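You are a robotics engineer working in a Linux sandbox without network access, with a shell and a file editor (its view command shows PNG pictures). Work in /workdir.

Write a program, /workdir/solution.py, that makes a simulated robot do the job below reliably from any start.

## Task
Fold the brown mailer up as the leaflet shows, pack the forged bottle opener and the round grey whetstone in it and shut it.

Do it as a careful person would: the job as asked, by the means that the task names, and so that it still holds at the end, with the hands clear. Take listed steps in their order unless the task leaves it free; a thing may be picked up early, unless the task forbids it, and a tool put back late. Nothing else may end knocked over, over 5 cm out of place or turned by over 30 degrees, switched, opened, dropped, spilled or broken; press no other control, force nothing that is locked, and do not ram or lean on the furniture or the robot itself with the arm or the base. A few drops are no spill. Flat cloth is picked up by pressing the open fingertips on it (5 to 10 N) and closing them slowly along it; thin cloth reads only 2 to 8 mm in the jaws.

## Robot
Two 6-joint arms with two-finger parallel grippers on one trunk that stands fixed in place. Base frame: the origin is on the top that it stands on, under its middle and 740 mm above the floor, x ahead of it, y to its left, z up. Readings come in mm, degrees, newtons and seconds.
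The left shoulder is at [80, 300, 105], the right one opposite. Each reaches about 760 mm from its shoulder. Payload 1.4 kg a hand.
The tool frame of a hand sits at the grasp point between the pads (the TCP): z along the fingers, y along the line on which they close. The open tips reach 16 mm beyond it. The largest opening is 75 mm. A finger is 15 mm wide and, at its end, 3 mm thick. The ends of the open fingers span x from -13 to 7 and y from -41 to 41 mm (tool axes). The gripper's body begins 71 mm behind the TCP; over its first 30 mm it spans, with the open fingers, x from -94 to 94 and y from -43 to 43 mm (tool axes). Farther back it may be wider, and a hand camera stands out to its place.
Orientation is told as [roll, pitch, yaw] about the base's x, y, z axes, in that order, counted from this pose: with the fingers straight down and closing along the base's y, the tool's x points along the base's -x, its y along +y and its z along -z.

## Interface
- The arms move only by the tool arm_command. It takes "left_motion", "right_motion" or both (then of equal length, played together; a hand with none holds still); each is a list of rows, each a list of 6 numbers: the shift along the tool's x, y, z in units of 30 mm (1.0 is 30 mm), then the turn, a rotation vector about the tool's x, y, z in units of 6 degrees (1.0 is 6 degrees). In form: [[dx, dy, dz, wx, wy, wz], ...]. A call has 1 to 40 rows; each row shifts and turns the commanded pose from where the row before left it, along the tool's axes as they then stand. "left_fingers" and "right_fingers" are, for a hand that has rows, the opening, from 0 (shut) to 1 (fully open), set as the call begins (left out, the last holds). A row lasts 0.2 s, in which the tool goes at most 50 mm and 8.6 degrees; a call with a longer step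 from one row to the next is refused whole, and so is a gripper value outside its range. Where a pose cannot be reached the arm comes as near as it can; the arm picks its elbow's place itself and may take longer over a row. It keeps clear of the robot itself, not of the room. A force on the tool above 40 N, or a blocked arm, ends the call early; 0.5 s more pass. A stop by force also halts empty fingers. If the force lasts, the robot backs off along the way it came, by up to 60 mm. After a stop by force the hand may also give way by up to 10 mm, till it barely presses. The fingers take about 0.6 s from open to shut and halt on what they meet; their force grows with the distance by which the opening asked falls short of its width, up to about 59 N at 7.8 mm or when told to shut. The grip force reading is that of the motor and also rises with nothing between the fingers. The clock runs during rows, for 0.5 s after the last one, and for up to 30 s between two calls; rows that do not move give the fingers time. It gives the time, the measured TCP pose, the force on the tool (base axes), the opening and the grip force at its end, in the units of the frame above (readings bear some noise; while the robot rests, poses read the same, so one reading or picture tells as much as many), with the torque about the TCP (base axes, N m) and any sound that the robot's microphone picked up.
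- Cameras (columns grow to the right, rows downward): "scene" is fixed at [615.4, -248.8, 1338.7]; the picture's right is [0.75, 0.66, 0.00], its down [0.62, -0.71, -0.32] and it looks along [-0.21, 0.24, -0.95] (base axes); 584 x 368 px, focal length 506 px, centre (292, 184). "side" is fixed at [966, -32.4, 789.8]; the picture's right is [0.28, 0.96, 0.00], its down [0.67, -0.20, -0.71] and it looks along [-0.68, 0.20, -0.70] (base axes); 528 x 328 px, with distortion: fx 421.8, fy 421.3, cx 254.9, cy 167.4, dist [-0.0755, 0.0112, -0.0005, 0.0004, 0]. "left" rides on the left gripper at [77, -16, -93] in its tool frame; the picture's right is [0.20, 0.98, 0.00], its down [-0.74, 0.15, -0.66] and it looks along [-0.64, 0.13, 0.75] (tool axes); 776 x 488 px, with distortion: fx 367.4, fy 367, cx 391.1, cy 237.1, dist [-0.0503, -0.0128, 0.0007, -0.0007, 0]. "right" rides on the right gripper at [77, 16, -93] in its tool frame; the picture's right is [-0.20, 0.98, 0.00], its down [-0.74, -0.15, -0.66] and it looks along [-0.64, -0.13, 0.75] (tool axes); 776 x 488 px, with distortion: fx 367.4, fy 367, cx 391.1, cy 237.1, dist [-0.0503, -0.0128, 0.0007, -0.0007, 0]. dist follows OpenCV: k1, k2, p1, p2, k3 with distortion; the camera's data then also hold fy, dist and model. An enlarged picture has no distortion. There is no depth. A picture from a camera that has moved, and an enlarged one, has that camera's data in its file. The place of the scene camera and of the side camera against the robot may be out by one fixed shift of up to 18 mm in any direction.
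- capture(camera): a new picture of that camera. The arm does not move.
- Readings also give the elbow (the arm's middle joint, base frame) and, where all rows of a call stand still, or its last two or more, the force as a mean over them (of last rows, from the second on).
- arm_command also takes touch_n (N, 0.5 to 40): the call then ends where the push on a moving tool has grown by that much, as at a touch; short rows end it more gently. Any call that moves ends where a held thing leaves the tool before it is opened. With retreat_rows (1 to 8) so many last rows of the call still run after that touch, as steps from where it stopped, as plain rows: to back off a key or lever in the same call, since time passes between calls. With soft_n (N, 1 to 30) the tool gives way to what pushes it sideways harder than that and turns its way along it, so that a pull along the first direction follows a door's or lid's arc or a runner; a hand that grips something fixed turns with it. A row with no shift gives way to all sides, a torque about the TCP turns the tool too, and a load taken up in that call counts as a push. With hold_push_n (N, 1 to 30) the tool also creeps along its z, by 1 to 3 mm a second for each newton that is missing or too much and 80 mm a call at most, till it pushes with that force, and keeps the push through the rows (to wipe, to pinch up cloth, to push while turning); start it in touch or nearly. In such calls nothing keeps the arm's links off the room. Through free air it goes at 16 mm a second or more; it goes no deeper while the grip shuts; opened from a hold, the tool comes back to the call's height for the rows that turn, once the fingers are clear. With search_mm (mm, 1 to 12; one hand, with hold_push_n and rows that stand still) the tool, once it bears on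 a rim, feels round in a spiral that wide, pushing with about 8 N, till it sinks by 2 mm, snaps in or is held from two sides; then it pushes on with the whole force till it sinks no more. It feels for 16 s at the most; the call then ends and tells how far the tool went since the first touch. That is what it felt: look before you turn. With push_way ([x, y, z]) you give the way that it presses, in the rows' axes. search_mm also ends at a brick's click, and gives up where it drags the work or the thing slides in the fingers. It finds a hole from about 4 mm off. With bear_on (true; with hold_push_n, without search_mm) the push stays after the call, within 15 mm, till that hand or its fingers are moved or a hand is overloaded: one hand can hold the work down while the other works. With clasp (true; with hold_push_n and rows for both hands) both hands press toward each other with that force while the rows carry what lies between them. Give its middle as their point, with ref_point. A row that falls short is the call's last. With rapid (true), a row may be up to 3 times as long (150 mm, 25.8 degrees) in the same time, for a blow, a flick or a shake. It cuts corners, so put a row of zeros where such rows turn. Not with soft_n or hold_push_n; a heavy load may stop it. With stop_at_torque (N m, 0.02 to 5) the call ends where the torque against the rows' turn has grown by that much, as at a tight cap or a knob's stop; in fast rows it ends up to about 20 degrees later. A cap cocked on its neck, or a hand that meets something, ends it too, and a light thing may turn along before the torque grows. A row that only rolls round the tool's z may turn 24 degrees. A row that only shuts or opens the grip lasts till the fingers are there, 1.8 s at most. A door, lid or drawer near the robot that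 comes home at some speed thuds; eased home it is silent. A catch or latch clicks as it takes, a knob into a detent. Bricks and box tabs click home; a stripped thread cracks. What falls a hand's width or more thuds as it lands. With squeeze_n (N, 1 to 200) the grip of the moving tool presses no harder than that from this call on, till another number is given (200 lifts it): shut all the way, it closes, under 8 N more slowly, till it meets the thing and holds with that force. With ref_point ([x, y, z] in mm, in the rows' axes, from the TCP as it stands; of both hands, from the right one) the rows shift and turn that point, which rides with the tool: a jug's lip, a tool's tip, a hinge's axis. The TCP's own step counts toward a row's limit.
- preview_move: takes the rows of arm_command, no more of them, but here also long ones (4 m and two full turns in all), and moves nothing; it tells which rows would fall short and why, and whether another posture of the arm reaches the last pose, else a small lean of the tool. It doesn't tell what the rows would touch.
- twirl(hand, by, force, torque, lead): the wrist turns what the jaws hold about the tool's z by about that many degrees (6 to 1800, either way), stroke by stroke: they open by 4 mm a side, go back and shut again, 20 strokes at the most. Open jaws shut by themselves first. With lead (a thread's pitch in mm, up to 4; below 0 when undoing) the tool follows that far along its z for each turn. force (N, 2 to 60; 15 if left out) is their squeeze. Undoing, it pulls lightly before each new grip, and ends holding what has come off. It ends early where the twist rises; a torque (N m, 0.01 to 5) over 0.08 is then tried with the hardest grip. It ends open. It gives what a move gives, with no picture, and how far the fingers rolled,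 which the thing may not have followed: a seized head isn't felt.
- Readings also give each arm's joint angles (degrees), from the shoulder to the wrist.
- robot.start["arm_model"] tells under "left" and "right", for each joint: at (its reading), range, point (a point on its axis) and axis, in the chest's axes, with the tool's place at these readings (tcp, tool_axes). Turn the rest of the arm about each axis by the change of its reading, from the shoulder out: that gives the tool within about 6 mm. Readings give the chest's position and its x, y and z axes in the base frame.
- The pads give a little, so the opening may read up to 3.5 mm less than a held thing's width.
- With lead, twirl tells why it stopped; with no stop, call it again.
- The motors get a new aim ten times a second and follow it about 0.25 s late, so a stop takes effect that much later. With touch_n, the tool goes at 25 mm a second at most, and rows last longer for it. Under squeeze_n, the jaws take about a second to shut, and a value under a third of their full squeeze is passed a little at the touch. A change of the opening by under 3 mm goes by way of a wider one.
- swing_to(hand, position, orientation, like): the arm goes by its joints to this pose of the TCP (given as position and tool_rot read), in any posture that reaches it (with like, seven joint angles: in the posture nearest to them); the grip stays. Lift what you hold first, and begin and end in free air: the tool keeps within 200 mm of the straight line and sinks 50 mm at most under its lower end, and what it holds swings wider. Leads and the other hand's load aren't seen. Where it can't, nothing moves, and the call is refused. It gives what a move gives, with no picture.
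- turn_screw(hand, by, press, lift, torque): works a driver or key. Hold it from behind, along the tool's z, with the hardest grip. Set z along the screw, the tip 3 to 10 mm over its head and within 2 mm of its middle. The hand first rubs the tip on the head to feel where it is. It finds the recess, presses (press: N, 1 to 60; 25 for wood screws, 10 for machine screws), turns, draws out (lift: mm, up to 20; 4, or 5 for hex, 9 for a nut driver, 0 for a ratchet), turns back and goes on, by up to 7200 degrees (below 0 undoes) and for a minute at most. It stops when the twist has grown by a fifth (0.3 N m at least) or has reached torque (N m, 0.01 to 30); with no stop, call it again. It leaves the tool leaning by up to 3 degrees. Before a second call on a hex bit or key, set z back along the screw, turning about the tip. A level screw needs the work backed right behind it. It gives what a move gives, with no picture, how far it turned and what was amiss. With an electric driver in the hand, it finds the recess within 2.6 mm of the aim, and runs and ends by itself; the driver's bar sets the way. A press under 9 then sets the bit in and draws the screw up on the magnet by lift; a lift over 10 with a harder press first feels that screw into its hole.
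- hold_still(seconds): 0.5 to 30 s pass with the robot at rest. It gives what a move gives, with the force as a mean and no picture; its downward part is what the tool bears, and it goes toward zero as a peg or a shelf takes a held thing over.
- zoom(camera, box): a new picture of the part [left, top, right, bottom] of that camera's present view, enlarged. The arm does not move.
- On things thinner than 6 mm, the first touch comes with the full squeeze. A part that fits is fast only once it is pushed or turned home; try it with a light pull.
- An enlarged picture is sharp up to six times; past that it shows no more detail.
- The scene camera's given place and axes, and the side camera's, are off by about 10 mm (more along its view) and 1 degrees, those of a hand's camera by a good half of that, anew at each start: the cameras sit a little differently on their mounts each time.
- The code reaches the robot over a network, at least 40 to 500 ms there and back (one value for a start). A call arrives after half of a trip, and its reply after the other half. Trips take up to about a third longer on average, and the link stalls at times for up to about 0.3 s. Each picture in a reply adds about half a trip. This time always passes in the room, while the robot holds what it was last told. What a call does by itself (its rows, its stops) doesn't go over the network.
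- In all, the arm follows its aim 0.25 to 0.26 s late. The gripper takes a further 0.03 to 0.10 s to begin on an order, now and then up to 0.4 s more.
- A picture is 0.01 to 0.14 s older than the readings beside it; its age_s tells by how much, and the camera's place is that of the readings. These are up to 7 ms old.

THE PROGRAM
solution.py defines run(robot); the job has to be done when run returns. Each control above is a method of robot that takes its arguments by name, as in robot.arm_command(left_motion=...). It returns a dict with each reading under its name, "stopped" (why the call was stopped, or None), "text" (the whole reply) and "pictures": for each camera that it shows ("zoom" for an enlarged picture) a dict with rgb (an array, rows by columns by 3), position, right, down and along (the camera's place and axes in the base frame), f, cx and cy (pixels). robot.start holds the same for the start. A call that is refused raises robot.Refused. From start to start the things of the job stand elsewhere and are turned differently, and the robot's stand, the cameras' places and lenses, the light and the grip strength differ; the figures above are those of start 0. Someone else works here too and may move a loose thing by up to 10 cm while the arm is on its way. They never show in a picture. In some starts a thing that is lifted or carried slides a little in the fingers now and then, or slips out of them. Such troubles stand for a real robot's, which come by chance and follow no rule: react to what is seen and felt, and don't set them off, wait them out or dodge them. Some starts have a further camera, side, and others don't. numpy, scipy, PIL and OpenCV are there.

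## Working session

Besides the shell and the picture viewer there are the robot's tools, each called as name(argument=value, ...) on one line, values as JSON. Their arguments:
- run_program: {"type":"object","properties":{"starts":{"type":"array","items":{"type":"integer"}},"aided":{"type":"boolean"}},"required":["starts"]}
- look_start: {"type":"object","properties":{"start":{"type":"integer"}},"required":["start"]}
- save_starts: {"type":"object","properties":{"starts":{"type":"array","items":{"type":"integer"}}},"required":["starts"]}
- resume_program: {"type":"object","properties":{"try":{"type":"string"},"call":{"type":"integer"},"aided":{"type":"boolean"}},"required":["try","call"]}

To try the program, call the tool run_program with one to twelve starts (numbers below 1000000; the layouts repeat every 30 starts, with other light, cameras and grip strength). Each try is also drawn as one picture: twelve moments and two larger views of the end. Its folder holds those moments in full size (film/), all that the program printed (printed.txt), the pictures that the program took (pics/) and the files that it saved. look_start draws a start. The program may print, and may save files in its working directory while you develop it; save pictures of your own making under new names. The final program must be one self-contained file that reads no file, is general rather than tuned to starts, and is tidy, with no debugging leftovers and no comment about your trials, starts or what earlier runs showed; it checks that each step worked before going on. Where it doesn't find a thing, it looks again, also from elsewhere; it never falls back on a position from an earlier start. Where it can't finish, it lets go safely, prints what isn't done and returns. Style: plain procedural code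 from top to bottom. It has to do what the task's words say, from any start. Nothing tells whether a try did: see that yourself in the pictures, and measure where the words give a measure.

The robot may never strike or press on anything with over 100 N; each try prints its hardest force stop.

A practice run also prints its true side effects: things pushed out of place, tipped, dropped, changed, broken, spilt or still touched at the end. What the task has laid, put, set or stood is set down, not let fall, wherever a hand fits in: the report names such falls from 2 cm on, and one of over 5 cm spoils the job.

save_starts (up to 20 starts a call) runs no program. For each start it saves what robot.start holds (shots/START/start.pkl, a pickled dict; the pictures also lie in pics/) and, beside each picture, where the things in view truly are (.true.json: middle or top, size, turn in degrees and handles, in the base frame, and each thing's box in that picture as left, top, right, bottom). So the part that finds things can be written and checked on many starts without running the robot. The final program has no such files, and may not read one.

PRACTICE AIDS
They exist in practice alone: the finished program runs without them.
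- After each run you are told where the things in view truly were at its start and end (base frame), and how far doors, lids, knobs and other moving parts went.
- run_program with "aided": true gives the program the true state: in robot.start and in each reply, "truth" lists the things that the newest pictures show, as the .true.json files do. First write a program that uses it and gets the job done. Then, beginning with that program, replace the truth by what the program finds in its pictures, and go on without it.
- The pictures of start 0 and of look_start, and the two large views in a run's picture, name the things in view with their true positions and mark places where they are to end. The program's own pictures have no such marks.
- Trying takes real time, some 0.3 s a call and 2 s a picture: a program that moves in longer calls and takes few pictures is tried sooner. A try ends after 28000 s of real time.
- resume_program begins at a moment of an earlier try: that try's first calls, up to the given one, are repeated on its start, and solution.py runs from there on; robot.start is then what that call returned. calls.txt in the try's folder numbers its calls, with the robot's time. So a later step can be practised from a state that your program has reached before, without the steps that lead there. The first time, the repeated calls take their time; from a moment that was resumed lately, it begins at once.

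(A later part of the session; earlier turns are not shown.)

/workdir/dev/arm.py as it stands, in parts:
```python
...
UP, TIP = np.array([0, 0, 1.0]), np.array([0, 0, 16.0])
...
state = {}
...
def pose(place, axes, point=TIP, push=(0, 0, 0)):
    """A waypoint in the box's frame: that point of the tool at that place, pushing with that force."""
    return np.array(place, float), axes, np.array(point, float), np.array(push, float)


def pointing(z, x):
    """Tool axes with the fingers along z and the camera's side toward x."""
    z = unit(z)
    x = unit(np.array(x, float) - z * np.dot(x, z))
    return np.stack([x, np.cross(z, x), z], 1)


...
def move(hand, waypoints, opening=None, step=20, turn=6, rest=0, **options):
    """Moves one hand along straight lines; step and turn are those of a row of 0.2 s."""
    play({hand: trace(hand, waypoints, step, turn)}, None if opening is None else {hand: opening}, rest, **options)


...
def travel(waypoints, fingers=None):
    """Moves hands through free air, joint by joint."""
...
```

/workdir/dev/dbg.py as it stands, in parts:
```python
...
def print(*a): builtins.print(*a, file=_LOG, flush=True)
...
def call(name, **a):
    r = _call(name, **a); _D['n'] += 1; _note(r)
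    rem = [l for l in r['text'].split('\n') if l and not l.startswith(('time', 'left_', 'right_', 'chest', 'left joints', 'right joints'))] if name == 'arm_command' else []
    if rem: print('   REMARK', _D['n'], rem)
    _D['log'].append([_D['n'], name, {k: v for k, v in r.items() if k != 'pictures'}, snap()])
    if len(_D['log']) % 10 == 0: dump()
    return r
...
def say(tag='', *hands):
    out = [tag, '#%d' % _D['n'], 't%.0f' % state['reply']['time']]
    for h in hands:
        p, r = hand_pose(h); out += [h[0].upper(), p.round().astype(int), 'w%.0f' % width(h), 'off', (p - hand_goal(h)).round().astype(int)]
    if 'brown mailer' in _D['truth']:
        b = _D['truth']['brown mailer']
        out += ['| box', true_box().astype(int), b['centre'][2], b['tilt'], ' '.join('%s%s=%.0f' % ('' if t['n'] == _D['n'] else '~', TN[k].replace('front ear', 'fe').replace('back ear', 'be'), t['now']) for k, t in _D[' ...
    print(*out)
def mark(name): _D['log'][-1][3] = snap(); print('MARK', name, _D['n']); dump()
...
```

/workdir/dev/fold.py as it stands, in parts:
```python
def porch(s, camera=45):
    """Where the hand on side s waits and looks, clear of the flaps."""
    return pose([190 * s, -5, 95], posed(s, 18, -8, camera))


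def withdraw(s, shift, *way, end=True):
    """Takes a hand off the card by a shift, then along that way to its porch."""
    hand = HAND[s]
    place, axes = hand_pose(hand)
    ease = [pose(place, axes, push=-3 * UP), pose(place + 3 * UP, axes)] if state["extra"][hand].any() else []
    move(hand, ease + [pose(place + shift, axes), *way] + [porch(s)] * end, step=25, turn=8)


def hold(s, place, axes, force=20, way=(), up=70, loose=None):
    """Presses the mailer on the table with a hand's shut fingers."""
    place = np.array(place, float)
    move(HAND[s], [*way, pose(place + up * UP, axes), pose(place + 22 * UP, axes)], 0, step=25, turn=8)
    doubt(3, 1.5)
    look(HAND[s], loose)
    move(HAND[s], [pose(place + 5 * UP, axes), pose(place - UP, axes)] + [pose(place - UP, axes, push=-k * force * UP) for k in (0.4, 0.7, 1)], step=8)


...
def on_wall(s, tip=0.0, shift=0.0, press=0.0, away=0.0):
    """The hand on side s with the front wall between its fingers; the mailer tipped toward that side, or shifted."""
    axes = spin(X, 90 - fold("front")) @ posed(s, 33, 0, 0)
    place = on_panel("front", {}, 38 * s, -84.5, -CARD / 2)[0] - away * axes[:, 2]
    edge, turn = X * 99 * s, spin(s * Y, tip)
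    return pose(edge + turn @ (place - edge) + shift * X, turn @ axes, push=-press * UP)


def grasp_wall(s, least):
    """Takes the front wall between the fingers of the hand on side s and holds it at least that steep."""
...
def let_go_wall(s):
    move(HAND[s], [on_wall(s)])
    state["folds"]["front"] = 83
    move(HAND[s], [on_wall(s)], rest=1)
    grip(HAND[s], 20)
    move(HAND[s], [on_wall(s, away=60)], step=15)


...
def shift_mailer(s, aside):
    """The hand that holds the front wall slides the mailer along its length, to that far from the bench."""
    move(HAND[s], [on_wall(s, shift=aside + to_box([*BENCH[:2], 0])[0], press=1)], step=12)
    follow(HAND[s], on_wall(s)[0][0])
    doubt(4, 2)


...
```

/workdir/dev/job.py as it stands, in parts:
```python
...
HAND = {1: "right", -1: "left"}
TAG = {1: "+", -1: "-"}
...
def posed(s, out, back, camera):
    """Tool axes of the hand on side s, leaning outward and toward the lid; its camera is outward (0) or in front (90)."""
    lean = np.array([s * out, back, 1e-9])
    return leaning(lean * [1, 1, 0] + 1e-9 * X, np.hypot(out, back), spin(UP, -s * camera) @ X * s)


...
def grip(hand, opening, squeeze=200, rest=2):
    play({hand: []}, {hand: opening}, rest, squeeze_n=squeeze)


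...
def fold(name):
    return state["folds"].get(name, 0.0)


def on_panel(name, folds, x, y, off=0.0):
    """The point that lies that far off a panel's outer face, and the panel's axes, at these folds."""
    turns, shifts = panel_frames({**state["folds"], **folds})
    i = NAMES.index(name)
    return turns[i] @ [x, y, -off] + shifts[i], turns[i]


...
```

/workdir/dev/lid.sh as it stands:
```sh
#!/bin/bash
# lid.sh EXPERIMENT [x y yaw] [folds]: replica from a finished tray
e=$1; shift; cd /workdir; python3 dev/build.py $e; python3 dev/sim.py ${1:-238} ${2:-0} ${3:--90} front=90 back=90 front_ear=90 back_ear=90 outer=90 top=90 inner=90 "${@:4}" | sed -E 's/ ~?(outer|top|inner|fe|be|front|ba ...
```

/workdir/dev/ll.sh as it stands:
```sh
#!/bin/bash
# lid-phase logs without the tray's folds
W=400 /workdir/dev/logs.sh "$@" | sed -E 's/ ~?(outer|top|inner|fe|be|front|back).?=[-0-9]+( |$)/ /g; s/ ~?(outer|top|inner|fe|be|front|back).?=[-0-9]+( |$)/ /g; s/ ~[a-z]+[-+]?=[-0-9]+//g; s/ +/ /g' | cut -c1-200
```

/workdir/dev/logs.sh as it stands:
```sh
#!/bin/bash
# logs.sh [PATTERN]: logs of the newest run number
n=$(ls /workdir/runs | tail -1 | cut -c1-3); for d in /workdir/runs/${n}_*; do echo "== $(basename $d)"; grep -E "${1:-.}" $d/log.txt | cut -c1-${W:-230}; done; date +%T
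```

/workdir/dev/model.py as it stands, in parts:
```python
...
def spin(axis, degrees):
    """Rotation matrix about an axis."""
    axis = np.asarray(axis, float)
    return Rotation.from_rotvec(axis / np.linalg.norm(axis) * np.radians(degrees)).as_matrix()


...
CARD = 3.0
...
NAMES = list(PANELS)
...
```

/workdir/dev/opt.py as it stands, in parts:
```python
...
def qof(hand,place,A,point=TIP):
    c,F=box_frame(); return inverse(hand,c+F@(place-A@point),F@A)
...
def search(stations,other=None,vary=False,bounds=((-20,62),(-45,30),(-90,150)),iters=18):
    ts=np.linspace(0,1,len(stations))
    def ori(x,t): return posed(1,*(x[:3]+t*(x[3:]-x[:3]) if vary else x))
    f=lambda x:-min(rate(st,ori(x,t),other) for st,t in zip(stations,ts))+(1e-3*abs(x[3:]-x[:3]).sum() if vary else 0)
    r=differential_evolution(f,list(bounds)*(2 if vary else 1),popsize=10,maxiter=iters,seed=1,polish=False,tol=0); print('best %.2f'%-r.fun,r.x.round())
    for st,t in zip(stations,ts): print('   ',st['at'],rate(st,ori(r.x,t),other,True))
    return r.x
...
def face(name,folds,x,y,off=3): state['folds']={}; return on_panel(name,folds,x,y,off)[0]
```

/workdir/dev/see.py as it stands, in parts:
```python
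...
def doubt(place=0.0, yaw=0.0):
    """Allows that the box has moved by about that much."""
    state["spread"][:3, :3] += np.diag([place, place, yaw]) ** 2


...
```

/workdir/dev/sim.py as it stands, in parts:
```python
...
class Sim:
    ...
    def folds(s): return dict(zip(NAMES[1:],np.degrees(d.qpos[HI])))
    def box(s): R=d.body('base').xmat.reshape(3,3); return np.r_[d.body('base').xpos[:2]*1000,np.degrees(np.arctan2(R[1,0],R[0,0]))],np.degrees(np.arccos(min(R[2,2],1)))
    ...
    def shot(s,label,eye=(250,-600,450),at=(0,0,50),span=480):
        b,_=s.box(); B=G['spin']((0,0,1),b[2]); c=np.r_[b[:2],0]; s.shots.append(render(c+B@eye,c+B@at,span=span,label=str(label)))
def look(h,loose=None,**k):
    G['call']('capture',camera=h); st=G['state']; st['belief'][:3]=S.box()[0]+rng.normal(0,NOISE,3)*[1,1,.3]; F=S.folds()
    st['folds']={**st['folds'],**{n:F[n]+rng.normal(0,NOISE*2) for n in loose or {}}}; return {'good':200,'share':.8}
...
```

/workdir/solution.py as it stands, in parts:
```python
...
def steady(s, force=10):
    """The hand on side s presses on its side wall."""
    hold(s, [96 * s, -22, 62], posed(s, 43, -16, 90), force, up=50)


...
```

```bash
cd /workdir; python3 - <<'EOF'
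s=open('dev/fold.py').read()
s=s.replace('''    axes = spin(X, 90 - fold("front")) @ posed(s, 33, 0, 0)
    place = on_panel("front", {}, 38 * s, -84.5, -CARD / 2)[0] - away * axes[:, 2]''','''    at, out = (58, 40) if fold("top+") and fold("top-") else (38, 33)
    axes = spin(X, 90 - fold("front")) @ posed(s, out, 0, 0)
    place = on_panel("front", {}, at * s, -84.5, -CARD / 2)[0] - away * axes[:, 2]''')
open('dev/fold.py','w').write(s)
EOF
cat > dev/pack.py <<'EOF'


def crease_tuck(s):
    """Pinches the tuck and bends it forward, then sweeps it on toward the lid with a fingertip."""
    hand = HAND[s]

    def held(folds, away=0.0):
        place, panel = on_panel("tuck", folds, 45 * s, 233, -CARD / 2)
        axes = pointing(panel @ [-s, -1, 0], panel @ [s, -1, 0])
        return pose(place - away * axes[:, 2], axes)

    def behind(angle, off=3.0, push=0.0):
        *lean, lid = [np.interp(angle, (40, 70, 100, 130, 165), values) for values in ((35, 35, 38, 42, 42), (0, -5, -18, -38, -52), (20, 20, 15, 10, 5), (3, 16, 10, 0, -4))]
        place, panel = on_panel("tuck", {"lid": lid, "tuck": angle}, 35 * s, 254, off)
        return pose(place, posed(s, *lean), push=push * panel[:, 2])

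    move(hand, [pose([170 * s, -10, 170], posed(s, 45, -15, 20)), pose([125 * s, 5, 215], posed(s, 48, -15, 10))], 34, step=25, turn=8)
    doubt(2, 1)
    look(hand, {"back": 3, "lid": 3, "tuck": 3}); say("over", hand)
    move(hand, [held({}, 62), held({})], step=12); say("astride", hand); shot("astride", (500, -200, 300), (0, 0, 120))
    grip(hand, 0, 25)
    state["folds"]["back"] = 91
    move(hand, [held({"lid": 6, "tuck": a}) for a in range(0, 81, 16)], turn=5, rest=12); say("bent", hand); shot("bent", (500, -200, 300), (0, 0, 120))
    move(hand, [held({"lid": 3, "tuck": a}) for a in (60, 42)])
    grip(hand, 24)
    move(hand, [held({"lid": 3, "tuck": 42}, 65)], step=15)
    state["folds"].update(tuck=42, lid=0, back=88)
    move(hand, [behind(40, 45)], 0); 
    look(hand, {"back": 3, "lid": 4, "tuck": 8}); say("above", hand); shot("above", (500, -200, 300), (0, 0, 120))
    state["folds"]["back"] = 91
    move(hand, [behind(40, 14)] + [behind(a, 3, 1.2) for a in range(40, 101, 15)], step=10); say("100", hand); shot("100", (500, -200, 300), (0, 0, 120))
    for a in (115, 130, 145, 155):
        move(hand, [behind(a, 3, 2.5)], step=8); say("swept %d" % a, hand)
    call("hold_still", seconds=5); say("dwelt", hand); shot("dwelt", (500, -200, 300), (0, 0, 120))
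    move(hand, [behind(a, 4) for a in (140, 120, 100)] + [behind(80, 10), pose([125 * s, -10, 205], posed(s, 45, -10, 20))], step=14)
    state["folds"].update(tuck=88, back=88)
    look(hand, {"back": 3, "lid": 4, "tuck": 10}); say("tuck", hand)


def fold_wing(s):
    """Sweeps a wing of the lid nearly flat onto it, so that it stays square to it."""
    hand, name = HAND[s], "wing" + TAG[s]
    stance = [(55, 6, 50, 131, 0), (55, 4, 50, 130, 17), (55, 0, 46, 128, 19), (52, -16, 38, 127, 12), (45, -38, 18, 127, 3), (42, -48, 10, 127, -2), (42, -55, 5, 127, -4)]

    def behind(angle, off=3.0, push=0.0, shift=(0, 0, 0)):
        *lean, at, lid = [np.interp(angle, (0, 20, 45, 80, 120, 145, 165), values) for values in zip(*stance)]
        place, panel = on_panel(name, {name: angle, "lid": lid + fold("lid") * (angle < 10)}, s * at, 172, off)
        return pose(place + np.array(shift) * [s, 1, 1], posed(s, *lean), push=push * panel[:, 2])

    move(hand, [pose([185 * s, -15, 150], posed(s, 38, -8, 55))], 0, step=25, turn=8)
    doubt(2, 1)
    look(hand, {"back": 2, "lid": 4, name: 4}); say("beside", hand)
    move(hand, [behind(0, 12, 0, (32, 0, 8)), behind(0, 12)], step=15)
    for a in (0, 10, 20, 35, 50, 65, 80, 100, 120, 135, 150, 160):
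        move(hand, [behind(a, 3, 1 + a / 160)], step=10); say("swept %d" % a, hand)
    call("hold_still", seconds=8); say("dwelt", hand)
    move(hand, [behind(a, 4) for a in (150, 125, 100)] + [behind(80, 10), behind(75, 14, 0, (30, -5, 0))], step=14)
    move(hand, [pose([185 * s, -15, 150], posed(s, 38, -8, 55))], step=25, turn=8)
    state["folds"][name] = 92
    look(hand, {"lid": 6, name: 8}); say("wing", hand)


def shut_lid(s):
    """Draws the lid down with one finger, while the other bends the tuck in behind the front wall."""
    hand = HAND[s]

    def astride(lid, opening, up=0.0, force=0.0):
        axes = spin(X, np.interp(lid, (0, 50, 70), (0, 12, 22))) @ posed(s, 28, 0, 0)
        place = on_panel("lid", {"lid": lid}, 5 * s, 186, 0)[0]
        return pose(place + up * UP, axes, TIP + Y * np.sign(axes[1, 1]) * opening / 2, -force * UP)

    move(hand, [pose([90 * s, 10, 200], posed(s, 36, -5, 0))], 75, step=25, turn=8)
    doubt(3, 1.5)
    look(hand, {"back": 3, "lid": 4, "tuck": 6}); say("over", hand)
    move(hand, [astride(fold("lid") - 6, 75, 40), astride(fold("lid") - 6, 75)], step=12); shot("astride", (500, -200, 300), (0, 0, 100))
    state["folds"]["back"] = 91
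    for a in (15, 30, 42, 52):
        move(hand, [astride(a, 75)], step=10); say("lid %d" % a, hand)
    for opening in (55, 44, 37, 32):
        move(hand, [astride(52, opening)], opening, rest=1, squeeze_n=12); say("pinch", hand)
    shot("pinch", (500, -200, 300), (0, 0, 100))
    for a in (58, 64, 70):
        move(hand, [astride(a, 32)], step=5); say("lid %d" % a, hand)
    shot("in", (500, -200, 300), (0, 0, 100))
    move(hand, [astride(70, 70)], 70, rest=2, squeeze_n=200); say("opened", hand)
    for a in (78, 84, 90):
        move(hand, [astride(a, 70)], step=5); say("lid %d" % a, hand)
    for force in (4, 8, 14):
        move(hand, [astride(90, 70, 0, force)], step=5); say("press %d" % force, hand)
    shot("shut", (500, -200, 300), (0, 0, 100))
    mark("shut")
    withdraw(s, [10 * s, 0, 60], pose([120 * s, -10, 150], posed(s, 30, -8, 30)), end=False)
    state["folds"].update(lid=88, tuck=90)
    look(hand, {"lid": 10}); say("free", hand)
    call("hold_still", seconds=20)
    look(hand, {"lid": 10}); say("free", hand)
EOF
cat > dev/e26.py <<'EOF'
def trial():
    if 'SIM' in globals():
        state['belief'][:3]=SIM.box()[0]; state['folds']=SIM.folds(); travel({HAND[s]:[porch(s)] for s in HAND})
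    for s in (1,-1):
        grasp_wall(-s, 88)
        shift_mailer(-s, 0)
        move(HAND[-s], [on_wall(-s, press=12)])
        if s == 1:
            crease_tuck(s); mark("tuck")
        fold_wing(s)
        let_go_wall(-s)
        move(HAND[-s], [porch(-s)], step=25, turn=8)
        mark("wing"+TAG[s])
    move('left', [porch(-1)], step=25, turn=8)
    shut_lid(1)
EOF
dev/lid.sh e26 238 -30 -91
```

```text
holding #6 t12 L [-57 -52  34] w3 off [1 0 0] | box [238 -30 -90] 2 0
over #10 t17 R [126   4 215] w34 off [0 0 0] | box [238   3 -90] 2 0
astride #11 t21 R [ 45  51 182] w34 off [0 0 0] | box [238   3 -90] 2 0
   SIM HIT {'left rail/tuck': 19.3}
bent #13 t31 R [ 45  20 165] w3 off [0 1 3] | box [240   4 -91] 3 2 lid=6 tuck=80
   SIM HIT {'left rail/tuck': 2.0}
above #18 t41 R [ 38  60 224] w0 off [0 0 0] | box [240   6 -90] 2 0 ~lid=3 ~tuck=39
   SIM HIT {'left rail/tuck': 9.0}
100 #19 t46 R [ 31  -1 178] w0 off [-4  7 28] | box [242   9 -88] 2 0 lid=12 tuck=59
   SIM HIT {'left rail/tuck': 6.9}
swept 115 #20 t47 R [ 26  10 176] w0 off [-9  6 32] | box [244  11 -87] 2 0 lid=10 tuck=65
   SIM HIT {'left rail/tuck': 5.4}
swept 130 #21 t48 R [ 24  18 161] w0 off [-11   2  22] | box [245  12 -87] 2 0 lid=5 tuck=97
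swept 145 #22 t49 R [ 25  30 153] w0 off [-10   5  21] | box [244  11 -88] 2 0 tuck=118
swept 155 #23 t51 R [ 25  39 153] w0 off [-10   6  25] | box [244  11 -88] 2 0 lid=-6 tuck=122
dwelt #24 t56 R [ 27  39 151] w0 off [-8  7 23] | box [243  11 -88] 2 0 lid=-8 tuck=125
   SIM HIT {'left rail/tuck': 1.8}
tuck #26 t60 R [129 -12 205] w0 off [0 0 0] | box [241  10 -90] 2 0 ~lid=5 ~tuck=72
MARK tuck 26
beside #28 t62 R [185 -15 150] w0 off [0 0 0] | box [241  11 -90] 2 0 ~lid=5 ~tuck=71
swept 0 #30 t66 R [131  49 121] w0 off [ 0 -3  0] | box [240  11 -90] 2 0 lid=5 tuck=69 wing+=5
   SIM HIT {'left rail/tuck': 0.2}
swept 10 #31 t68 R [131  37 120] w0 off [ 0 -3  0] | box [239  10 -90] 2 0 lid=8 tuck=69 wing+=13
   SIM HIT {'left rail/tuck': 0.3}
swept 20 #32 t69 R [128  23 117] w0 off [-1 -2  1] | box [238  10 -90] 2 0 lid=9 tuck=67 wing+=29
   SIM HIT {'left rail/tuck': 0.4}
swept 35 #33 t70 R [122  13 115] w0 off [-2 -2  3] | box [238  10 -90] 2 0 lid=10 tuck=66 wing+=43
   SIM HIT {'left rail/tuck': 0.4}
swept 50 #34 t72 R [115   5 113] w0 off [-2 -2  4] | box [238  11 -90] 2 0 lid=10 tuck=65 wing+=55
   SIM HIT {'left rail/tuck': 0.5}
swept 65 #35 t73 R [107   1 112] w0 off [-1 -3  2] | box [238  11 -90] 2 0 lid=11 tuck=64 wing+=66
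   SIM HIT {'left rail/tuck': 0.5}
swept 80 #36 t74 R [ 99   0 111] w0 off [ 0 -3  0] | box [238  11 -90] 2 0 lid=10 tuck=64 wing+=79
swept 100 #37 t76 R [ 86   6 115] w0 off [1 1 0] | box [238  11 -90] 2 0 lid=6 tuck=64 wing+=99
swept 120 #38 t78 R [ 74  16 120] w0 off [2 3 1] | box [238  12 -90] 2 0 lid=1 tuck=65 wing+=117
swept 135 #39 t79 R [ 68  26 122] w0 off [5 4 1] | box [239  12 -90] 2 0 lid=-4 tuck=65 wing+=128
swept 150 #40 t80 R [ 63  37 123] w0 off [8 6 1] | box [239  13 -89] 2 0 lid=-10 tuck=65 wing+=136
swept 160 #41 t81 R [ 60  44 123] w0 off [8 5 1] | box [240  14 -89] 2 0 lid=-12 tuck=65 wing+=141
dwelt #42 t89 R [ 58  43 123] w0 off [6 5 1] | box [241  15 -89] 2 0 lid=-12 tuck=66 wing+=138
wing #45 t95 R [189 -16 150] w0 off [0 0 0] | box [240  15 -89] 2 0 ~lid=2 ~tuck=66 ~wing+=81
MARK wing+ 50
holding #55 t114 R [ 65 -55  27] w0 off [ 7 -2 -6] | box [255  86 -89] 2 0 lid=2 tuck=66 wing+=77
beside #59 t119 L [-100  -37  150] w0 off [0 0 0] | box [255  86 -89] 2 0 ~lid=2 ~tuck=66 ~wing+=76
Traceback (most recent call last):
  File "solution", line 1357, in run
  File "solution", line 1342, in trial
  File "solution", line 1235, in fold_wing
  File "solution", line 467, in move
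  File "solution", line 408, in trace
Stuck: the left arm cannot reach its way

 sim 119 s, real 12 s
```

```bash
cd /workdir; cat > tmp/o1.py <<'EOF'
exec(open('/workdir/dev/opt.py').read())
state['belief']=np.r_[238,0,-90,np.zeros(12)]
T={n:90. for n in NAMES[1:]}; T.update({'lid':0,'tuck':88,'wing+':0,'wing-':0,'front':89,'back':91})
def st(w,lid,off=3):
    F={**T,'wing+':w,'lid':lid}; return {'at':face('wing+',F,127,168,off),'folds':F}
oq=qof('left',np.array([-95,-25,62.]),posed(-1,54,0,0))[0]; print(qof('left',np.array([-95,-25,62.]),posed(-1,54,0,0)))
for ws in (((80,10),),((110,3),),((135,-2),),((160,-5),),((110,3),(135,-2),(160,-5))):
    print(ws); search([st(*w) for w in ws],oq,bounds=((10,88),(-70,30),(-90,150)),iters=16)
T.update({'tuck':0})
def st(t,lid,off=3):
    F={**T,'tuck':t,'lid':lid}; return {'at':face('tuck',F,35,254,off),'folds':F}
for ws in (((40,3),),((70,16),),((100,10),),((130,0),),((155,-4),)):
    print(ws); search([st(*w) for w in ws],oq,bounds=((10,88),(-70,30),(-90,150)),iters=14)
EOF
time python3 tmp/o1.py
```

```text
(array([ 28.7, -29.2, 148.9,  26.9,  44.8, -47. ]), np.float64(26.112856654554548))
((80, 10),)
best 2.00 [ 70.   2. -26.]
    [ 98.9   3.4 108.7] cam/table=3.3 reach=3.6 self left cam/left link1=6.1
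((110, 3),)
best 2.00 [ 41. -37. -22.]
    [ 78.4   9.1 114.2] f-1/tuck=3.0 reach=4.1 f-1/wing+=4.2
((135, -2),)
best 2.00 [ 26. -67.  -3.]
    [ 62.9  21.4 117.5] reach=3.7 f-1/tuck=4.0 self right fore/right pole=4.2
((160, -5),)
best 2.00 [ 38. -60. -54.]
    [ 52.1  37.8 118.1] reach=2.0 f-1/tuck=2.2 rail/front=3.0
((110, 3), (135, -2), (160, -5))
best 2.00 [ 30. -67.  -3.]
    [ 78.4   9.1 114.2] f-1/wing+=2.2 reach=2.8 self right fore/right post=4.8
    [ 62.9  21.4 117.5] reach=3.2 f-1/tuck=4.0 self right fore/right post=4.7
    [ 52.1  37.8 118.1] f-1/tuck=2.6 reach=3.5 self right fore/right post=5.1
((40, 3),)
best 2.00 [ 34.   5. 120.]
    [ 35.   19.3 194.4] reach=3.1 self left cam/left link1=6.1 motor/table=13.8
((70, 16),)
best 2.00 [ 10. -25. 109.]
    [ 35.  -18.7 164.5] reach=3.9 self left cam/left link1=6.1 motor/table=14.4
((100, 10),)
best 2.00 [ 44. -40.  62.]
    [ 35.   -7.6 150. ] reach=5.7 self left cam/left link1=6.1 cam/table=8.5
((130, 0),)
best 2.00 [ 37. -21. -48.]
    [ 35.  16. 139.] self left cam/left link1=6.1 reach=6.9 motor/table=11.6
((155, -4),)
best 2.00 [ 32. -24.  36.]
    [ 35.   33.7 128.3] f-1/lid=4.7 self left cam/left link1=6.1 reach=9.0
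real	0m9.838s
user	0m9.923s
sys	0m0.071s
```

```bash
cd /workdir; python3 - <<'EOF'
s=open('dev/fold.py').read()
s=s.replace('''    at, out = (58, 40) if fold("top+") and fold("top-") else (38, 33)
    axes = spin(X, 90 - fold("front")) @ posed(s, out, 0, 0)
    place = on_panel("front", {}, at * s, -84.5, -CARD / 2)[0] - away * axes[:, 2]''','''    axes = spin(X, 90 - fold("front")) @ posed(s, 33, 0, 0)
    place = on_panel("front", {}, 38 * s, -84.5, -CARD / 2)[0] - away * axes[:, 2]''')
s=s.replace('''def hold(s, place, axes, force=20, way=(), up=70, loose=None):''','''def hold(s, place, axes, force=20, way=(), up=70, loose=None, opening=0):''')
s=s.replace('''pose(place + 22 * UP, axes)], 0, step=25, turn=8)''','''pose(place + 22 * UP, axes)], opening, step=25, turn=8)''')
open('dev/fold.py','w').write(s)
s=open('dev/pack.py').read()
s=s.replace('''def crease_tuck(s):''','''def steady(s):
    """The hand on side s presses two fingertips on its side wall."""
    hold(s, [94 * s, -24, 65], posed(s, 54, 0, 0), 14, up=45, opening=32)


def crease_tuck(s):''')
s=s.replace("(35, 35, 38, 42, 42), (0, -5, -18, -38, -52), (20, 20, 15, 10, 5)","(35, 35, 38, 38, 34), (0, -5, -18, -25, -32), (20, 20, 15, 15, 15)")
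s=s.replace("[(55, 6, 50, 131, 0), (55, 4, 50, 130, 17), (55, 0, 46, 128, 19), (52, -16, 38, 127, 12), (45, -38, 18, 127, 3), (42, -48, 10, 127, -2), (42, -55, 5, 127, -4)]","[(55, 6, 50, 131, 0), (55, 4, 48, 130, 14), (57, 0, 35, 128, 16), (57, -16, 5, 127, 11), (39, -48, -8, 127, 2), (31, -63, -4, 127, -2), (30, -66, -3, 127, -4)]")
s=s.replace('s * at, 172, off)','s * at, 169, off)')
open('dev/pack.py','w').write(s)
EOF
cat > dev/e26.py <<'EOF'
def trial():
    if 'SIM' in globals():
        state['belief'][:3]=SIM.box()[0]; state['folds']=SIM.folds(); travel({HAND[s]:[porch(s)] for s in HAND})
    grasp_wall(-1, 88)
    shift_mailer(-1, 0)
    let_go_wall(-1)
    move('left', [porch(-1)], step=25, turn=8)
    mark("centred")
    for s in (1,-1):
        steady(-s)
        if s == 1:
            crease_tuck(s); mark("tuck")
        fold_wing(s)
        withdraw(-s, [-20*s, 0, 25])
        mark("wing"+TAG[s])
    move('left', [porch(-1)], step=25, turn=8)
    shut_lid(1)
EOF
dev/lid.sh e26 238 -30 -91
```

```text
holding #6 t12 L [-37 -52  33] w3 off [1 0 0] | box [238 -30 -90] 2 0
MARK centred 12
over #17 t31 R [125   5 215] w34 off [0 0 0] | box [234   2 -91] 2 0
astride #18 t34 R [ 45  53 182] w34 off [0 0 0] | box [234   1 -91] 2 0
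bent #20 t45 R [ 45  19 162] w3 off [ 0 -1  0] | box [235   1 -90] 2 0 lid=9 tuck=78
above #25 t55 R [ 35  59 224] w0 off [0 0 0] | box [235   1 -90] 2 0 ~lid=4 ~tuck=39
100 #26 t59 R [ 36 -13 151] w0 off [ 1 -5  1] | box [236   1 -90] 2 0 lid=16 tuck=92
swept 115 #27 t61 R [ 36   1 145] w0 off [ 1 -2  1] | box [236   1 -90] 2 0 lid=11 tuck=111
swept 130 #28 t62 R [ 35  20 145] w0 off [0 4 6] | box [237   2 -89] 2 0 lid=1 tuck=123
swept 145 #29 t63 R [ 34  35 144] w0 off [-1 10 12] | box [237   2 -89] 2 0 lid=-8 tuck=131
swept 155 #30 t64 R [ 33  43 142] w0 off [-2 11 14] | box [237   2 -89] 2 0 lid=-12 tuck=136
dwelt #31 t69 R [ 31  43 141] w0 off [-4 10 13] | box [238   2 -89] 2 0 lid=-12 tuck=136
tuck #33 t73 R [125 -16 205] w0 off [0 0 0] | box [238   2 -89] 2 0 ~lid=11 ~tuck=79
MARK tuck 33
beside #35 t76 R [185 -15 150] w0 off [0 0 0] | box [238   2 -89] 2 0 ~lid=10 ~tuck=78
swept 0 #37 t80 R [131  44 118] w0 off [ 0 -3  0] | box [238   2 -89] 2 0 lid=9 tuck=76 wing+=7
swept 10 #38 t81 R [131  39 117] w0 off [ 0 -3  0] | box [238   2 -89] 2 0 lid=10 tuck=76 wing+=11
swept 20 #39 t82 R [129  27 113] w0 off [ 0 -2  0] | box [237   2 -89] 2 0 lid=15 tuck=76 wing+=21
swept 35 #40 t83 R [124  15 111] w0 off [ 0 -3  0] | box [237   2 -89] 2 0 lid=17 tuck=75 wing+=35
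swept 50 #41 t85 R [117   7 109] w0 off [ 0 -3  0] | box [237   2 -89] 2 0 lid=17 tuck=75 wing+=48
swept 65 #42 t86 R [108   3 109] w0 off [ 0 -3  0] | box [237   2 -89] 2 0 lid=16 tuck=75 wing+=63
swept 80 #43 t88 R [ 99   2 109] w0 off [ 0 -2 -1] | box [237   2 -89] 2 0 lid=15 tuck=75 wing+=79
swept 100 #44 t89 R [ 85   7 114] w0 off [0 1 1] | box [237   2 -89] 2 0 lid=11 tuck=74 wing+=101
swept 120 #45 t91 R [ 76  17 117] w0 off [4 2 0] | box [239   3 -88] 2 0 lid=8 tuck=74 wing+=119
swept 135 #46 t92 R [ 69  25 119] w0 off [6 3 0] | box [241   4 -87] 2 0 lid=6 tuck=74 wing+=127
swept 150 #47 t94 R [ 65  36 120] w0 off [9 4 1] | box [245   6 -85] 2 0 lid=2 tuck=74 wing+=130
swept 160 #48 t95 R [ 62  42 118] w0 off [10  4 -1] | box [253  13 -79] 2 0 lid=6 tuck=74 wing+=120
dwelt #49 t103 R [ 62  42 118] w0 off [10  4 -1] | box [255  15 -78] 2 0 lid=6 tuck=73 wing+=114
wing #52 t109 R [189 -30 150] w0 off [0 0 0] | box [242   7 -85] 2 0 ~lid=10 ~tuck=73 ~wing+=69
MARK wing+ 53
beside #58 t120 L [-184  -11  150] w0 off [0 0 0] | box [253  13 -80] 2 0 ~lid=13 ~tuck=73 ~wing+=68
swept 0 #60 t124 L [-132   41  116] w0 off [-1 -3 -1] | box [253  13 -79] 2 0 lid=12 tuck=73 wing+=67 wing-=7
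swept 10 #61 t125 L [-131   39  116] w0 off [-1 -4 -1] | box [253  13 -79] 2 0 lid=12 tuck=73 wing+=67 wing-=9
swept 20 #62 t127 L [-129   27  114] w0 off [ 0 -2  0] | box [253  13 -79] 2 0 lid=12 tuck=73 wing+=67 wing-=24
swept 35 #63 t128 L [-123   16  113] w0 off [ 1 -2  2] | box [252  13 -79] 2 0 lid=13 tuck=73 wing+=66 wing-=39
swept 50 #64 t129 L [-115    8  111] w0 off [ 2 -2  3] | box [252  13 -79] 2 0 lid=13 tuck=73 wing+=66 wing-=52
swept 65 #65 t131 L [-107    4  110] w0 off [ 1 -2  1] | box [252  13 -79] 2 0 lid=13 tuck=73 wing+=66 wing-=66
swept 80 #66 t132 L [-98   3 110] w0 off [ 0 -1  0] | box [252  13 -79] 2 0 lid=13 tuck=73 wing+=66 wing-=80
swept 100 #67 t134 L [-85   7 114] w0 off [1 0 1] | box [253  13 -79] 2 0 lid=10 tuck=73 wing+=67 wing-=102
swept 120 #68 t136 L [-74  16 118] w0 off [-3  2  1] | box [255  12 -80] 3 1 lid=7 tuck=73 wing+=66 wing-=118
swept 135 #69 t137 L [-69  25 120] w0 off [-6  4  1] | box [258  11 -81] 3 1 lid=5 tuck=73 wing+=66 wing-=125
swept 150 #70 t138 L [-64  36 120] w0 off [-8  4  1] | box [262  10 -84] 2 0 lid=2 tuck=73 wing+=66 wing-=128
swept 160 #71 t139 L [-61  43 121] w0 off [-9  4  2] | box [265   9 -85] 2 0 tuck=73 wing+=66 wing-=130
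dwelt #72 t147 L [-61  43 120] w0 off [-9  5  1] | box [267   8 -86] 2 0 tuck=73 wing+=65 wing-=125
   SIM SELF 4 left cam/left link1
wing #75 t154 L [-188  -50  150] w0 off [0 0 0] | box [267   8 -86] 2 0 ~lid=7 ~tuck=73 ~wing+=64 ~wing-=73
MARK wing- 76
over #79 t162 R [ 90  10 200] w75 off [0 0 0] | box [267   8 -86] 2 0 ~lid=7 ~tuck=73 ~wing+=64 ~wing-=71
lid 15 #81 t167 R [  5  -3 131] w75 off [0 2 1] | box [262   8 -87] 2 0 lid=11 tuck=73 wing+=64 wing-=70
lid 30 #82 t168 R [  3 -18 125] w75 off [-2  5  4] | box [252   9 -87] 2 0 lid=16 tuck=73 wing+=64 wing-=70
lid 42 #83 t170 R [  2 -29 115] w75 off [-3  6  5] | box [238   9 -88] 2 0 lid=16 tuck=73 wing+=64 wing-=70
lid 52 #84 t171 R [  1 -36 105] w75 off [-4  7  7] | box [229  10 -88] 2 0 lid=16 tuck=73 wing+=64 wing-=70
pinch #85 t173 R [  5 -34 100] w55 off [0 0 0] | box [218   9 -88] 2 0 lid=14 tuck=73 wing+=64 wing-=69
   SIM HIT {'right rail/tuck': 1.9}
pinch #86 t176 R [  4 -28 103] w51 off [-1  1  1] | box [217  10 -86] 2 0 lid=11 tuck=73 wing+=64 wing-=69
   SIM HIT {'right rail/tuck': 4.1}
pinch #87 t179 R [  5 -25 104] w51 off [0 0 2] | box [217   9 -86] 2 0 lid=9 tuck=74 wing+=64 wing-=69
   SIM HIT {'right rail/tuck': 5.6}
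pinch #88 t181 R [  5 -22 105] w50 off [0 1 2] | box [219  10 -86] 2 0 lid=9 tuck=74 wing+=63 wing-=69
   SIM HIT {'right rail/tuck': 7.3}
lid 58 #89 t183 R [  5 -23 104] w50 off [0 5 8] | box [219  10 -87] 2 0 lid=12 tuck=75 wing+=63 wing-=69
   SIM HIT {'right rail/tuck': 9.9}
lid 64 #90 t184 R [  4 -23 102] w51 off [-1  7 14] | box [220  10 -87] 2 0 lid=15 tuck=77 wing+=63 wing-=69
   SIM HIT {'right rail/tuck': 9.7}
lid 70 #91 t185 R [  1 -22 100] w51 off [-4 11 20] | box [222  12 -88] 2 0 lid=18 tuck=79 wing+=63 wing-=68
   SIM HIT {'right rail/tuck': 11.7}
opened #92 t188 R [ -4 -35  89] w70 off [-9 16 16] | box [217  15 -88] 2 0 lid=19 tuck=86 wing+=62 wing-=67
   SIM HIT {'right rail/tuck': 1.0}
lid 78 #93 t189 R [ -6 -32  87] w70 off [-11  22  24] | box [217  15 -88] 2 0 lid=19 tuck=90 wing+=62 wing-=66
   SIM HIT {'right rail/tuck': 1.1}
lid 84 #94 t191 R [ -7 -31  85] w70 off [-12  24  29] | box [217  15 -88] 2 0 lid=20 tuck=94 wing+=62 wing-=66
   SIM HIT {'right rail/tuck': 1.3}
lid 90 #95 t192 R [ -9 -29  83] w70 off [-14  27  35] | box [217  15 -88] 2 0 lid=20 tuck=98 wing+=62 wing-=65
   SIM HIT {'right rail/tuck': 11.4}
press 4 #96 t193 R [-10 -31  81] w71 off [-15  25  34] | box [217  15 -88] 2 0 lid=21 tuck=97 wing+=60 wing-=63
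   SIM HIT {'right rail/tuck': 15.0}
press 8 #97 t195 R [-10 -33  80] w71 off [-15  22  33] | box [217  15 -88] 2 0 lid=22 tuck=96 wing+=57 wing-=59
   SIM HIT {'right rail/tuck': 30.6}
press 14 #98 t196 R [ -9 -39  77] w71 off [-14  16  30] | box [217  15 -88] 2 0 lid=24 tuck=93 wing+=50 wing-=51
MARK shut 98
   SIM HIT {'right rail/tuck': 33.6}
free #100 t200 R [116  28 150] w70 off [0 0 0] | box [217  -1 -80] 2 0 ~lid=2 ~tuck=76 ~wing+=63 ~wing-=65
free #102 t220 R [117  29 151] w70 off [0 1 1] | box [217  -1 -80] 2 0 ~lid=6 ~tuck=73 ~wing+=63 ~wing-=67
 sim 220 s, real 13 s
```

```bash
cd /workdir; python3 dev/build.py e26 051_start26:247
```

```text
051_start26 call 247 capture
```

resume_program(try="051_start26", call=247, aided=true)

```text
start 26: the program ran to its end; ended at 566 s after 75 calls; force stops 0; side effects: none; picture: runs/053_start26/film.png
truly, at the start (base frame, mm): brown mailer middle [181.0, 28.0, 2.0], turned 66.0 degrees; forged bottle opener middle [218.0, -428.0, 9.0], turned -115.0 degrees; brown mailer inside top [177.0, 30.0, 3.0], turned 66.0 degrees; round grey whetstone middle [204.0, 360.0, 9.0], turned 132.0 degrees; brown mailer right inner wall middle [260.0, 204.0, 2.0], turned to 0.0 degrees (shut 90.0, open 0.0); brown mailer right wall top middle [247.0, 175.0, 2.0], turned to 0.0 degrees (shut 90.0, open 0.0); brown mailer right front ear middle [302.0, 103.0, 2.0], turned to -0.0 degrees (shut 90.0, open 0.0); brown mailer right outer wall middle [233.0, 145.0, 2.0], turned to -0.0 degrees (shut 90.0, open 0.0); brown mailer right back ear middle [155.0, 169.0, 2.0], turned to 0.0 degrees (shut 90.0, open 0.0); brown mailer front wall middle [255.0, -5.0, 2.0], turned to -0.0 degrees (shut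 90.0, open 0.0); brown mailer right lid wing middle [77.0, 194.0, 2.0], turned to 0.0 degrees (shut 90.0, open 0.0); brown mailer left front ear middle [206.0, -112.0, 2.0], turned to -0.0 degrees (shut 90.0, open 0.0); brown mailer left inner wall middle [101.0, -148.0, 2.0], turned to 0.0 degrees (shut 90.0, open 0.0); brown mailer back wall middle [106.0, 62.0, 2.0], turned to -0.0 degrees (shut 90.0, open 0.0); brown mailer left wall top middle [115.0, -118.0, 2.0], turned to 0.0 degrees (shut 90.0, open 0.0); brown mailer left outer wall middle [128.0, -89.0, 2.0], turned to -0.0 degrees (shut 90.0, open 0.0)
truly, at the end (base frame, mm): brown mailer middle [192.0, -14.0, 2.0], turned -87.0 degrees; forged bottle opener middle [218.0, -428.0, 9.0], turned -115.0 degrees; brown mailer inside top [196.0, -13.0, 3.0], turned -87.0 degrees; round grey whetstone middle [204.0, 360.0, 9.0], turned 132.0 degrees; brown mailer right front ear middle [167.0, -110.0, 30.0], turned to 89.5 degrees (shut 90.0, open 0.0); brown mailer right outer wall middle [197.0, -112.0, 31.0], turned to 89.8 degrees (shut 90.0, open 0.0); brown mailer right wall top middle [197.0, -108.0, 60.0], turned to 92.7 degrees (shut 90.0, open 0.0); brown mailer right inner wall middle [197.0, -105.0, 31.0], turned to 86.6 degrees (shut 90.0, open 0.0); brown mailer right back ear middle [226.0, -107.0, 29.0], turned to 89.5 degrees (shut 90.0, open 0.0); brown mailer right lid wing middle [241.0, -120.0, 111.0], turned to 5.0 degrees (shut 90.0, open 0.0); brown mailer left lid wing middle [231.0, 97.0, 111.0], turned to 1.4 degrees (shut 90.0, open 0.0); brown mailer front wall middle [139.0, -16.0, 31.0], turned to 89.2 degrees (shut 90.0, open 0.0); brown mailer back wall middle [244.0, -11.0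, 31.0], turned to 91.3 degrees (shut 90.0, open 0.0); brown mailer left wall top middle [187.0, 81.0, 60.0], turned to 94.6 degrees (shut 90.0, open 0.0); brown mailer lid middle [238.0, -11.0, 111.0], turned to 4.8 degrees (shut 90.0, open 0.0); brown mailer left outer wall middle [187.0, 85.0, 31.0], turned to 89.6 degrees (shut 90.0, open 0.0)
truly, parts that move: brown mailer right inner wall turns from 90 (shut) to 0 (open) degrees: 0 at the start, 0 to 86.6 on the way, 86.6 at the end; brown mailer right wall top turns from 90 (shut) to 0 (open) degrees: 0 at the start, 0 to 93.1 on the way, 92.7 at the end; brown mailer right front ear turns from 90 (shut) to 0 (open) degrees: -0 at the start, -0 to 89.5 on the way, 89.5 at the end; brown mailer right outer wall turns from 90 (shut) to 0 (open) degrees: -0 at the start, -0 to 90.4 on the way, 89.8 at the end; brown mailer right back ear turns from 90 (shut) to 0 (open) degrees: 0 at the start, 0 to 89.5 on the way, 89.5 at the end; brown mailer front wall turns from 90 (shut) to 0 (open) degrees: -0 at the start, -0 to 89.4 on the way, 89.2 at the end; brown mailer right lid wing turns from 90 (shut) to 0 (open) degrees: 0 at the start, 0 to 17.5 on the way, 5 at the end; brown mailer left front ear turns from 90 (shut) to 0 (open) degrees: -0 at the start, -0 to 90 on the way, 89.4 at the end
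```

```bash
cd /workdir; sed -i 's/; s\/ ~\[a-z\]+\[-+\]?=\[-0-9\]+\/\/g/; s\/ ~?(outer|top|inner|fe|be|front).?=[-0-9]+\/\/g; s\/ ~[a-z]+[-+]?=[-0-9]+\/\/g/' dev/ll.sh; dev/ll.sh
```

```text
== 053_start26
 look left 249 good 381 0.72 chg [-0.8 0.1 -0.5 -5.5 1.2 -1.9] box [228.7 -36.1 -90.9] dq [ 0.3 -0. 0.5 0.8 0.2 1.1](0)
holding #252 t435 L [-41 -53 32] w2 off [-3 0 -2] | box [236 -36 -90] 2.0 0 back=86
MARK centred 258
 look left 260 good 293 0.63 chg [ 0.7 -0.6 0.2 -6.8 1.9 1.7] box [228.6 0.4 -91.3] dq [ 0. -0.1 0.4 0.5 -0.2 0.6] 
 look right 263 good 439 0.71 chg [-1.8 0.7 -1.4 13. 7.4 -2.6] box [224.7 5.4 -92.1] dq [-2.1 -0.8 0.6 3. -0.6 1.1] back=85(1) lid=-0(1) tuck=-0(2)
over #263 t450 R [138 9 209] w34 off [ 1 -2 -3] | box [229 10 -90] 2.0 0 back=86
astride #264 t454 R [ 47 67 181] w34 off [ 2 -2 0] | box [229 10 -90] 2.0 0 back=86
bent #266 t463 R [ 45 17 162] w2 off [ 0 -2 -1] | box [228 10 -91] 2.0 0 back=91 lid=12 tuck=73
 look right 271 good 134 0.95 chg [ 0. 0.1 1.2 -4.5 6. -4.5] box [225.8 6.4 -92.1] dq [-1.7 0.2 0.4 2.6 -1. 0.4] back=89(2) lid=1(3) tuck=39(3)
above #271 t471 R [ 32 60 218] w0 off [ 1 -1 -1] | box [228 9 -91] 2.0 0 back=91 lid=2 tuck=38
100 #272 t475 R [ 36 -7 162] w0 off [ 1 1 12] | box [228 9 -91] 2.0 0 back=91 lid=12 tuck=81
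swept 115 #273 t476 R [ 37 5 154] w0 off [2 2 9] | box [228 9 -91] 2.0 0 back=91 lid=6 tuck=102
swept 130 #274 t477 R [ 38 20 148] w0 off [3 4 9] | box [228 9 -91] 2.0 0 back=91 tuck=119
swept 145 #275 t478 R [ 37 32 140] w0 off [2 7 8] | box [228 9 -91] 2.0 0 back=88 tuck=137
swept 155 #276 t479 R [ 36 41 139] w0 off [ 1 9 11] | box [228 10 -91] 2.0 0 back=85 lid=-1 tuck=141
dwelt #277 t485 R [ 36 42 139] w0 off [ 1 9 11] | box [228 10 -91] 2.0 0 back=85 lid=-1 tuck=142
 look right 279 good 489 0.72 chg [ 0.3 -0. -0.4 2.7 -1.7 3.1] box [226.9 7.4 -92. ] dq [-1.8 0. -0.1 3.1 -0.8 0.4] back=86(1) lid=1(1) tuck=82(1)
tuck #279 t488 R [129 -12 209] w0 off [ 2 -1 1] | box [228 10 -91] 2.0 0 back=85 lid=2 tuck=83
MARK tuck 279
 look right 281 good 612 0.65 chg [ 0.8 -0.7 -0.2 5. -2.3 3.5] box [229.8 11.3 -91.8] dq [-1.5 -0.2 -0.7 3.1 -0.1 0.5] back=85(1) lid=3(1) wing+=-0(3)
beside #281 t491 R [190 -18 152] w0 off [ 1 -1 -1] | box [228 10 -91] 2.0 0 back=85 lid=2 tuck=83
swept 0 #283 t496 R [132 60 119] w0 off [ 1 -4 1] | box [228 10 -91] 2.0 0 wing+=3 back=85
swept 10 #284 t497 R [132 53 118] w0 off [2 0 1] | box [227 9 -91] 2.0 0 wing+=9 lid=5
swept 20 #285 t498 R [131 41 118] w0 off [2 2 2] | box [226 10 -92] 2.0 0 wing+=14 lid=6
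swept 35 #286 t499 R [127 30 116] w0 off [3 2 2] | box [222 10 -95] 2.0 0 wing+=11 lid=6
swept 50 #287 t500 R [119 24 114] w0 off [2 4 2] | box [219 11 -97] 2.0 0 wing+=10
swept 65 #288 t501 R [111 19 116] w0 off [2 3 4] | box [216 11 -98] 2.0 0 wing+=14 lid=7
swept 80 #289 t502 R [100 18 120] w0 off [1 4 6] | box [216 11 -99] 2.0 0 wing+=18 lid=9
swept 100 #290 t504 R [ 90 28 132] w0 off [ 5 11 15] | box [215 12 -99] 3.0 1 wing+=16 lid=13
swept 120 #291 t505 R [ 94 41 141] w0 off [22 17 22] | box [ 213 24 -101] 2.0 0 wing+=7 back=91 lid=6 tuck=84
swept 135 #292 t506 R [ 97 51 147] w0 off [34 18 26] | box [219 26 -98] 2.0 0 wing+=6 back=91 lid=6 tuck=94
swept 150 #293 t507 R [ 99 60 152] w0 off [43 18 32] | box [226 28 -95] 2.0 0 wing+=6 back=91 lid=6 tuck=98
swept 160 #294 t508 R [ 98 66 153] w0 off [46 17 33] | box [229 29 -93] 2.0 0 wing+=6 back=91 lid=6 tuck=100
dwelt #295 t516 R [ 98 66 153] w0 off [46 17 33] | box [229 29 -93] 2.0 0 wing+=6 back=91 lid=6 tuck=100
 look right 298 FAILED
wing #298 t522 R [186 -15 149] w0 off [ 1 0 -1] | box [222 27 -98] 2.0 0 wing+=5 back=91 lid=7 tuck=98
MARK wing+ 299
 look right 301 good 180 0.42 chg [ 0.7 1. 1.3 3.5 4.6 -7.4] box [226. 12.7 -93. ] dq [-2.2 -0.8 1.4 1.7 -0.8 -0.5] 
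 look left 304 good 411 0.51 chg [ 0.1 0.4 3.5 10.2 -2.4 2.9] box [223.8 22.1 -95.1] dq [-0.6 -1.2 0.4 0.5 0.1 1.7] back=87(1) lid=6(1) wing-=-0(3)
beside #304 t533 L [-177 -17 151] w0 off [-1 0 -1] | box [221 27 -98] 2.0 0 wing+=5 back=91 tuck=84
swept 0 #306 t537 L [-131 52 120] w0 off [ 0 -4 2] | box [221 27 -97] 2.0 0 wing+=5 lid=2 tuck=83
swept 10 #307 t538 L [-131 44 120] w0 off [ 0 -4 2] | box [217 27 -95] 2.0 0 wing+=5 lid=2 wing-=1 tuck=83
swept 20 #308 t539 L [-129 29 117] w0 off [ 0 -5 2] | box [211 26 -91] 2.0 0 wing+=5 lid=2 wing-=2 tuck=83
swept 35 #309 t540 L [-124 19 115] w0 off [ 0 -4 3] | box [206 24 -89] 2.0 0 wing+=5 back=91 lid=2 wing-=2 tuck=83
swept 50 #310 t541 L [-116 12 114] w0 off [ 1 -3 4] | box [202 22 -87] 2.0 0 wing+=5 back=91 lid=2 wing-=2 tuck=83
swept 65 #311 t542 L [-107 7 114] w0 off [ 2 -4 4] | box [198 19 -84] 2.0 0 wing+=5 back=91 lid=2 wing-=2 tuck=83
swept 80 #312 t543 L [-97 7 117] w0 off [ 2 -2 5] | box [193 17 -81] 2.0 0 wing+=5 back=91 lid=2 wing-=2 tuck=83
swept 100 #313 t545 L [-82 13 126] w0 off [ 4 2 10] | box [188 8 -78] 2.0 0 wing+=5 back=91 lid=3 wing-=1 tuck=83
swept 120 #314 t546 L [-71 26 135] w0 off [ 1 6 17] | box [188 -11 -81] 2.0 0 wing+=5 back=91 lid=7 wing-=1 tuck=83
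swept 135 #315 t547 L [-69 37 140] w0 off [-6 10 20] | box [198 -17 -87] 2.0 0 wing+=5 lid=13 wing-=4 tuck=83
swept 150 #316 t548 L [-66 47 143] w0 off [-10 10 23] | box [207 -23 -93] 2.0 0 wing+=5 lid=15 wing-=5 tuck=89
swept 160 #317 t549 L [-65 54 144] w0 off [-13 11 24] | box [211 -26 -96] 2.0 0 wing+=5 lid=15 wing-=5 tuck=93
dwelt #318 t557 L [-65 55 144] w0 off [-13 11 24] | box [211 -26 -96] 2.0 0 wing+=5 lid=15 wing-=5 tuck=93
 look left 321 FAILED
wing #321 t563 L [-186 -15 150] w0 off [-1 0 0] | box [192 -14 -87] 2.0 0 wing+=5 back=91 lid=5 wing-=1
 REMARK 322 ["right hand out of reach, approached as far as the arm can: row 8 (row 8: the arm would meet the robot's body; short by 5.0 mm and 4.0 degrees)"]
~~~~~^^^^^^^^^^^^^^^^^^^^
 File "solution.py", line 924, in withdraw
 move(hand, ease + [pose(place + shift, axes), *way] + [porch(s)] * end, step=25, turn=8)
 ~~~~^^^^^^^^^^^^^^^^^^^^^^^^^^^^^^^^^^^^^^^^^^^^^^^^^^^^^^^^^^^^^^^^^^^^^^^^^^^^^^^^^^^^
 File "solution.py", line 467, in move
 play({hand: trace(hand, waypoints, step, turn)}, None if opening is None else {hand: opening}, rest, **options)
 ~~~~^^^^^^^^^^^^^^^^^^^^^^^^^^^^^^^^^^^^^^^^^^^^^^^^^^^^^^^^^^^^^^^^^^^^^^^^^^^^^^^^^^^^^^^^^^^^^^^^^^^^^^^^^^^
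 File "solution.py", line 459, in play
 raise Stuck("a move was stopped: %s" % (reply["stopped"] or "out of reach"))
<run_path>.Stuck: a move was stopped: out of reach
22:25:29
```

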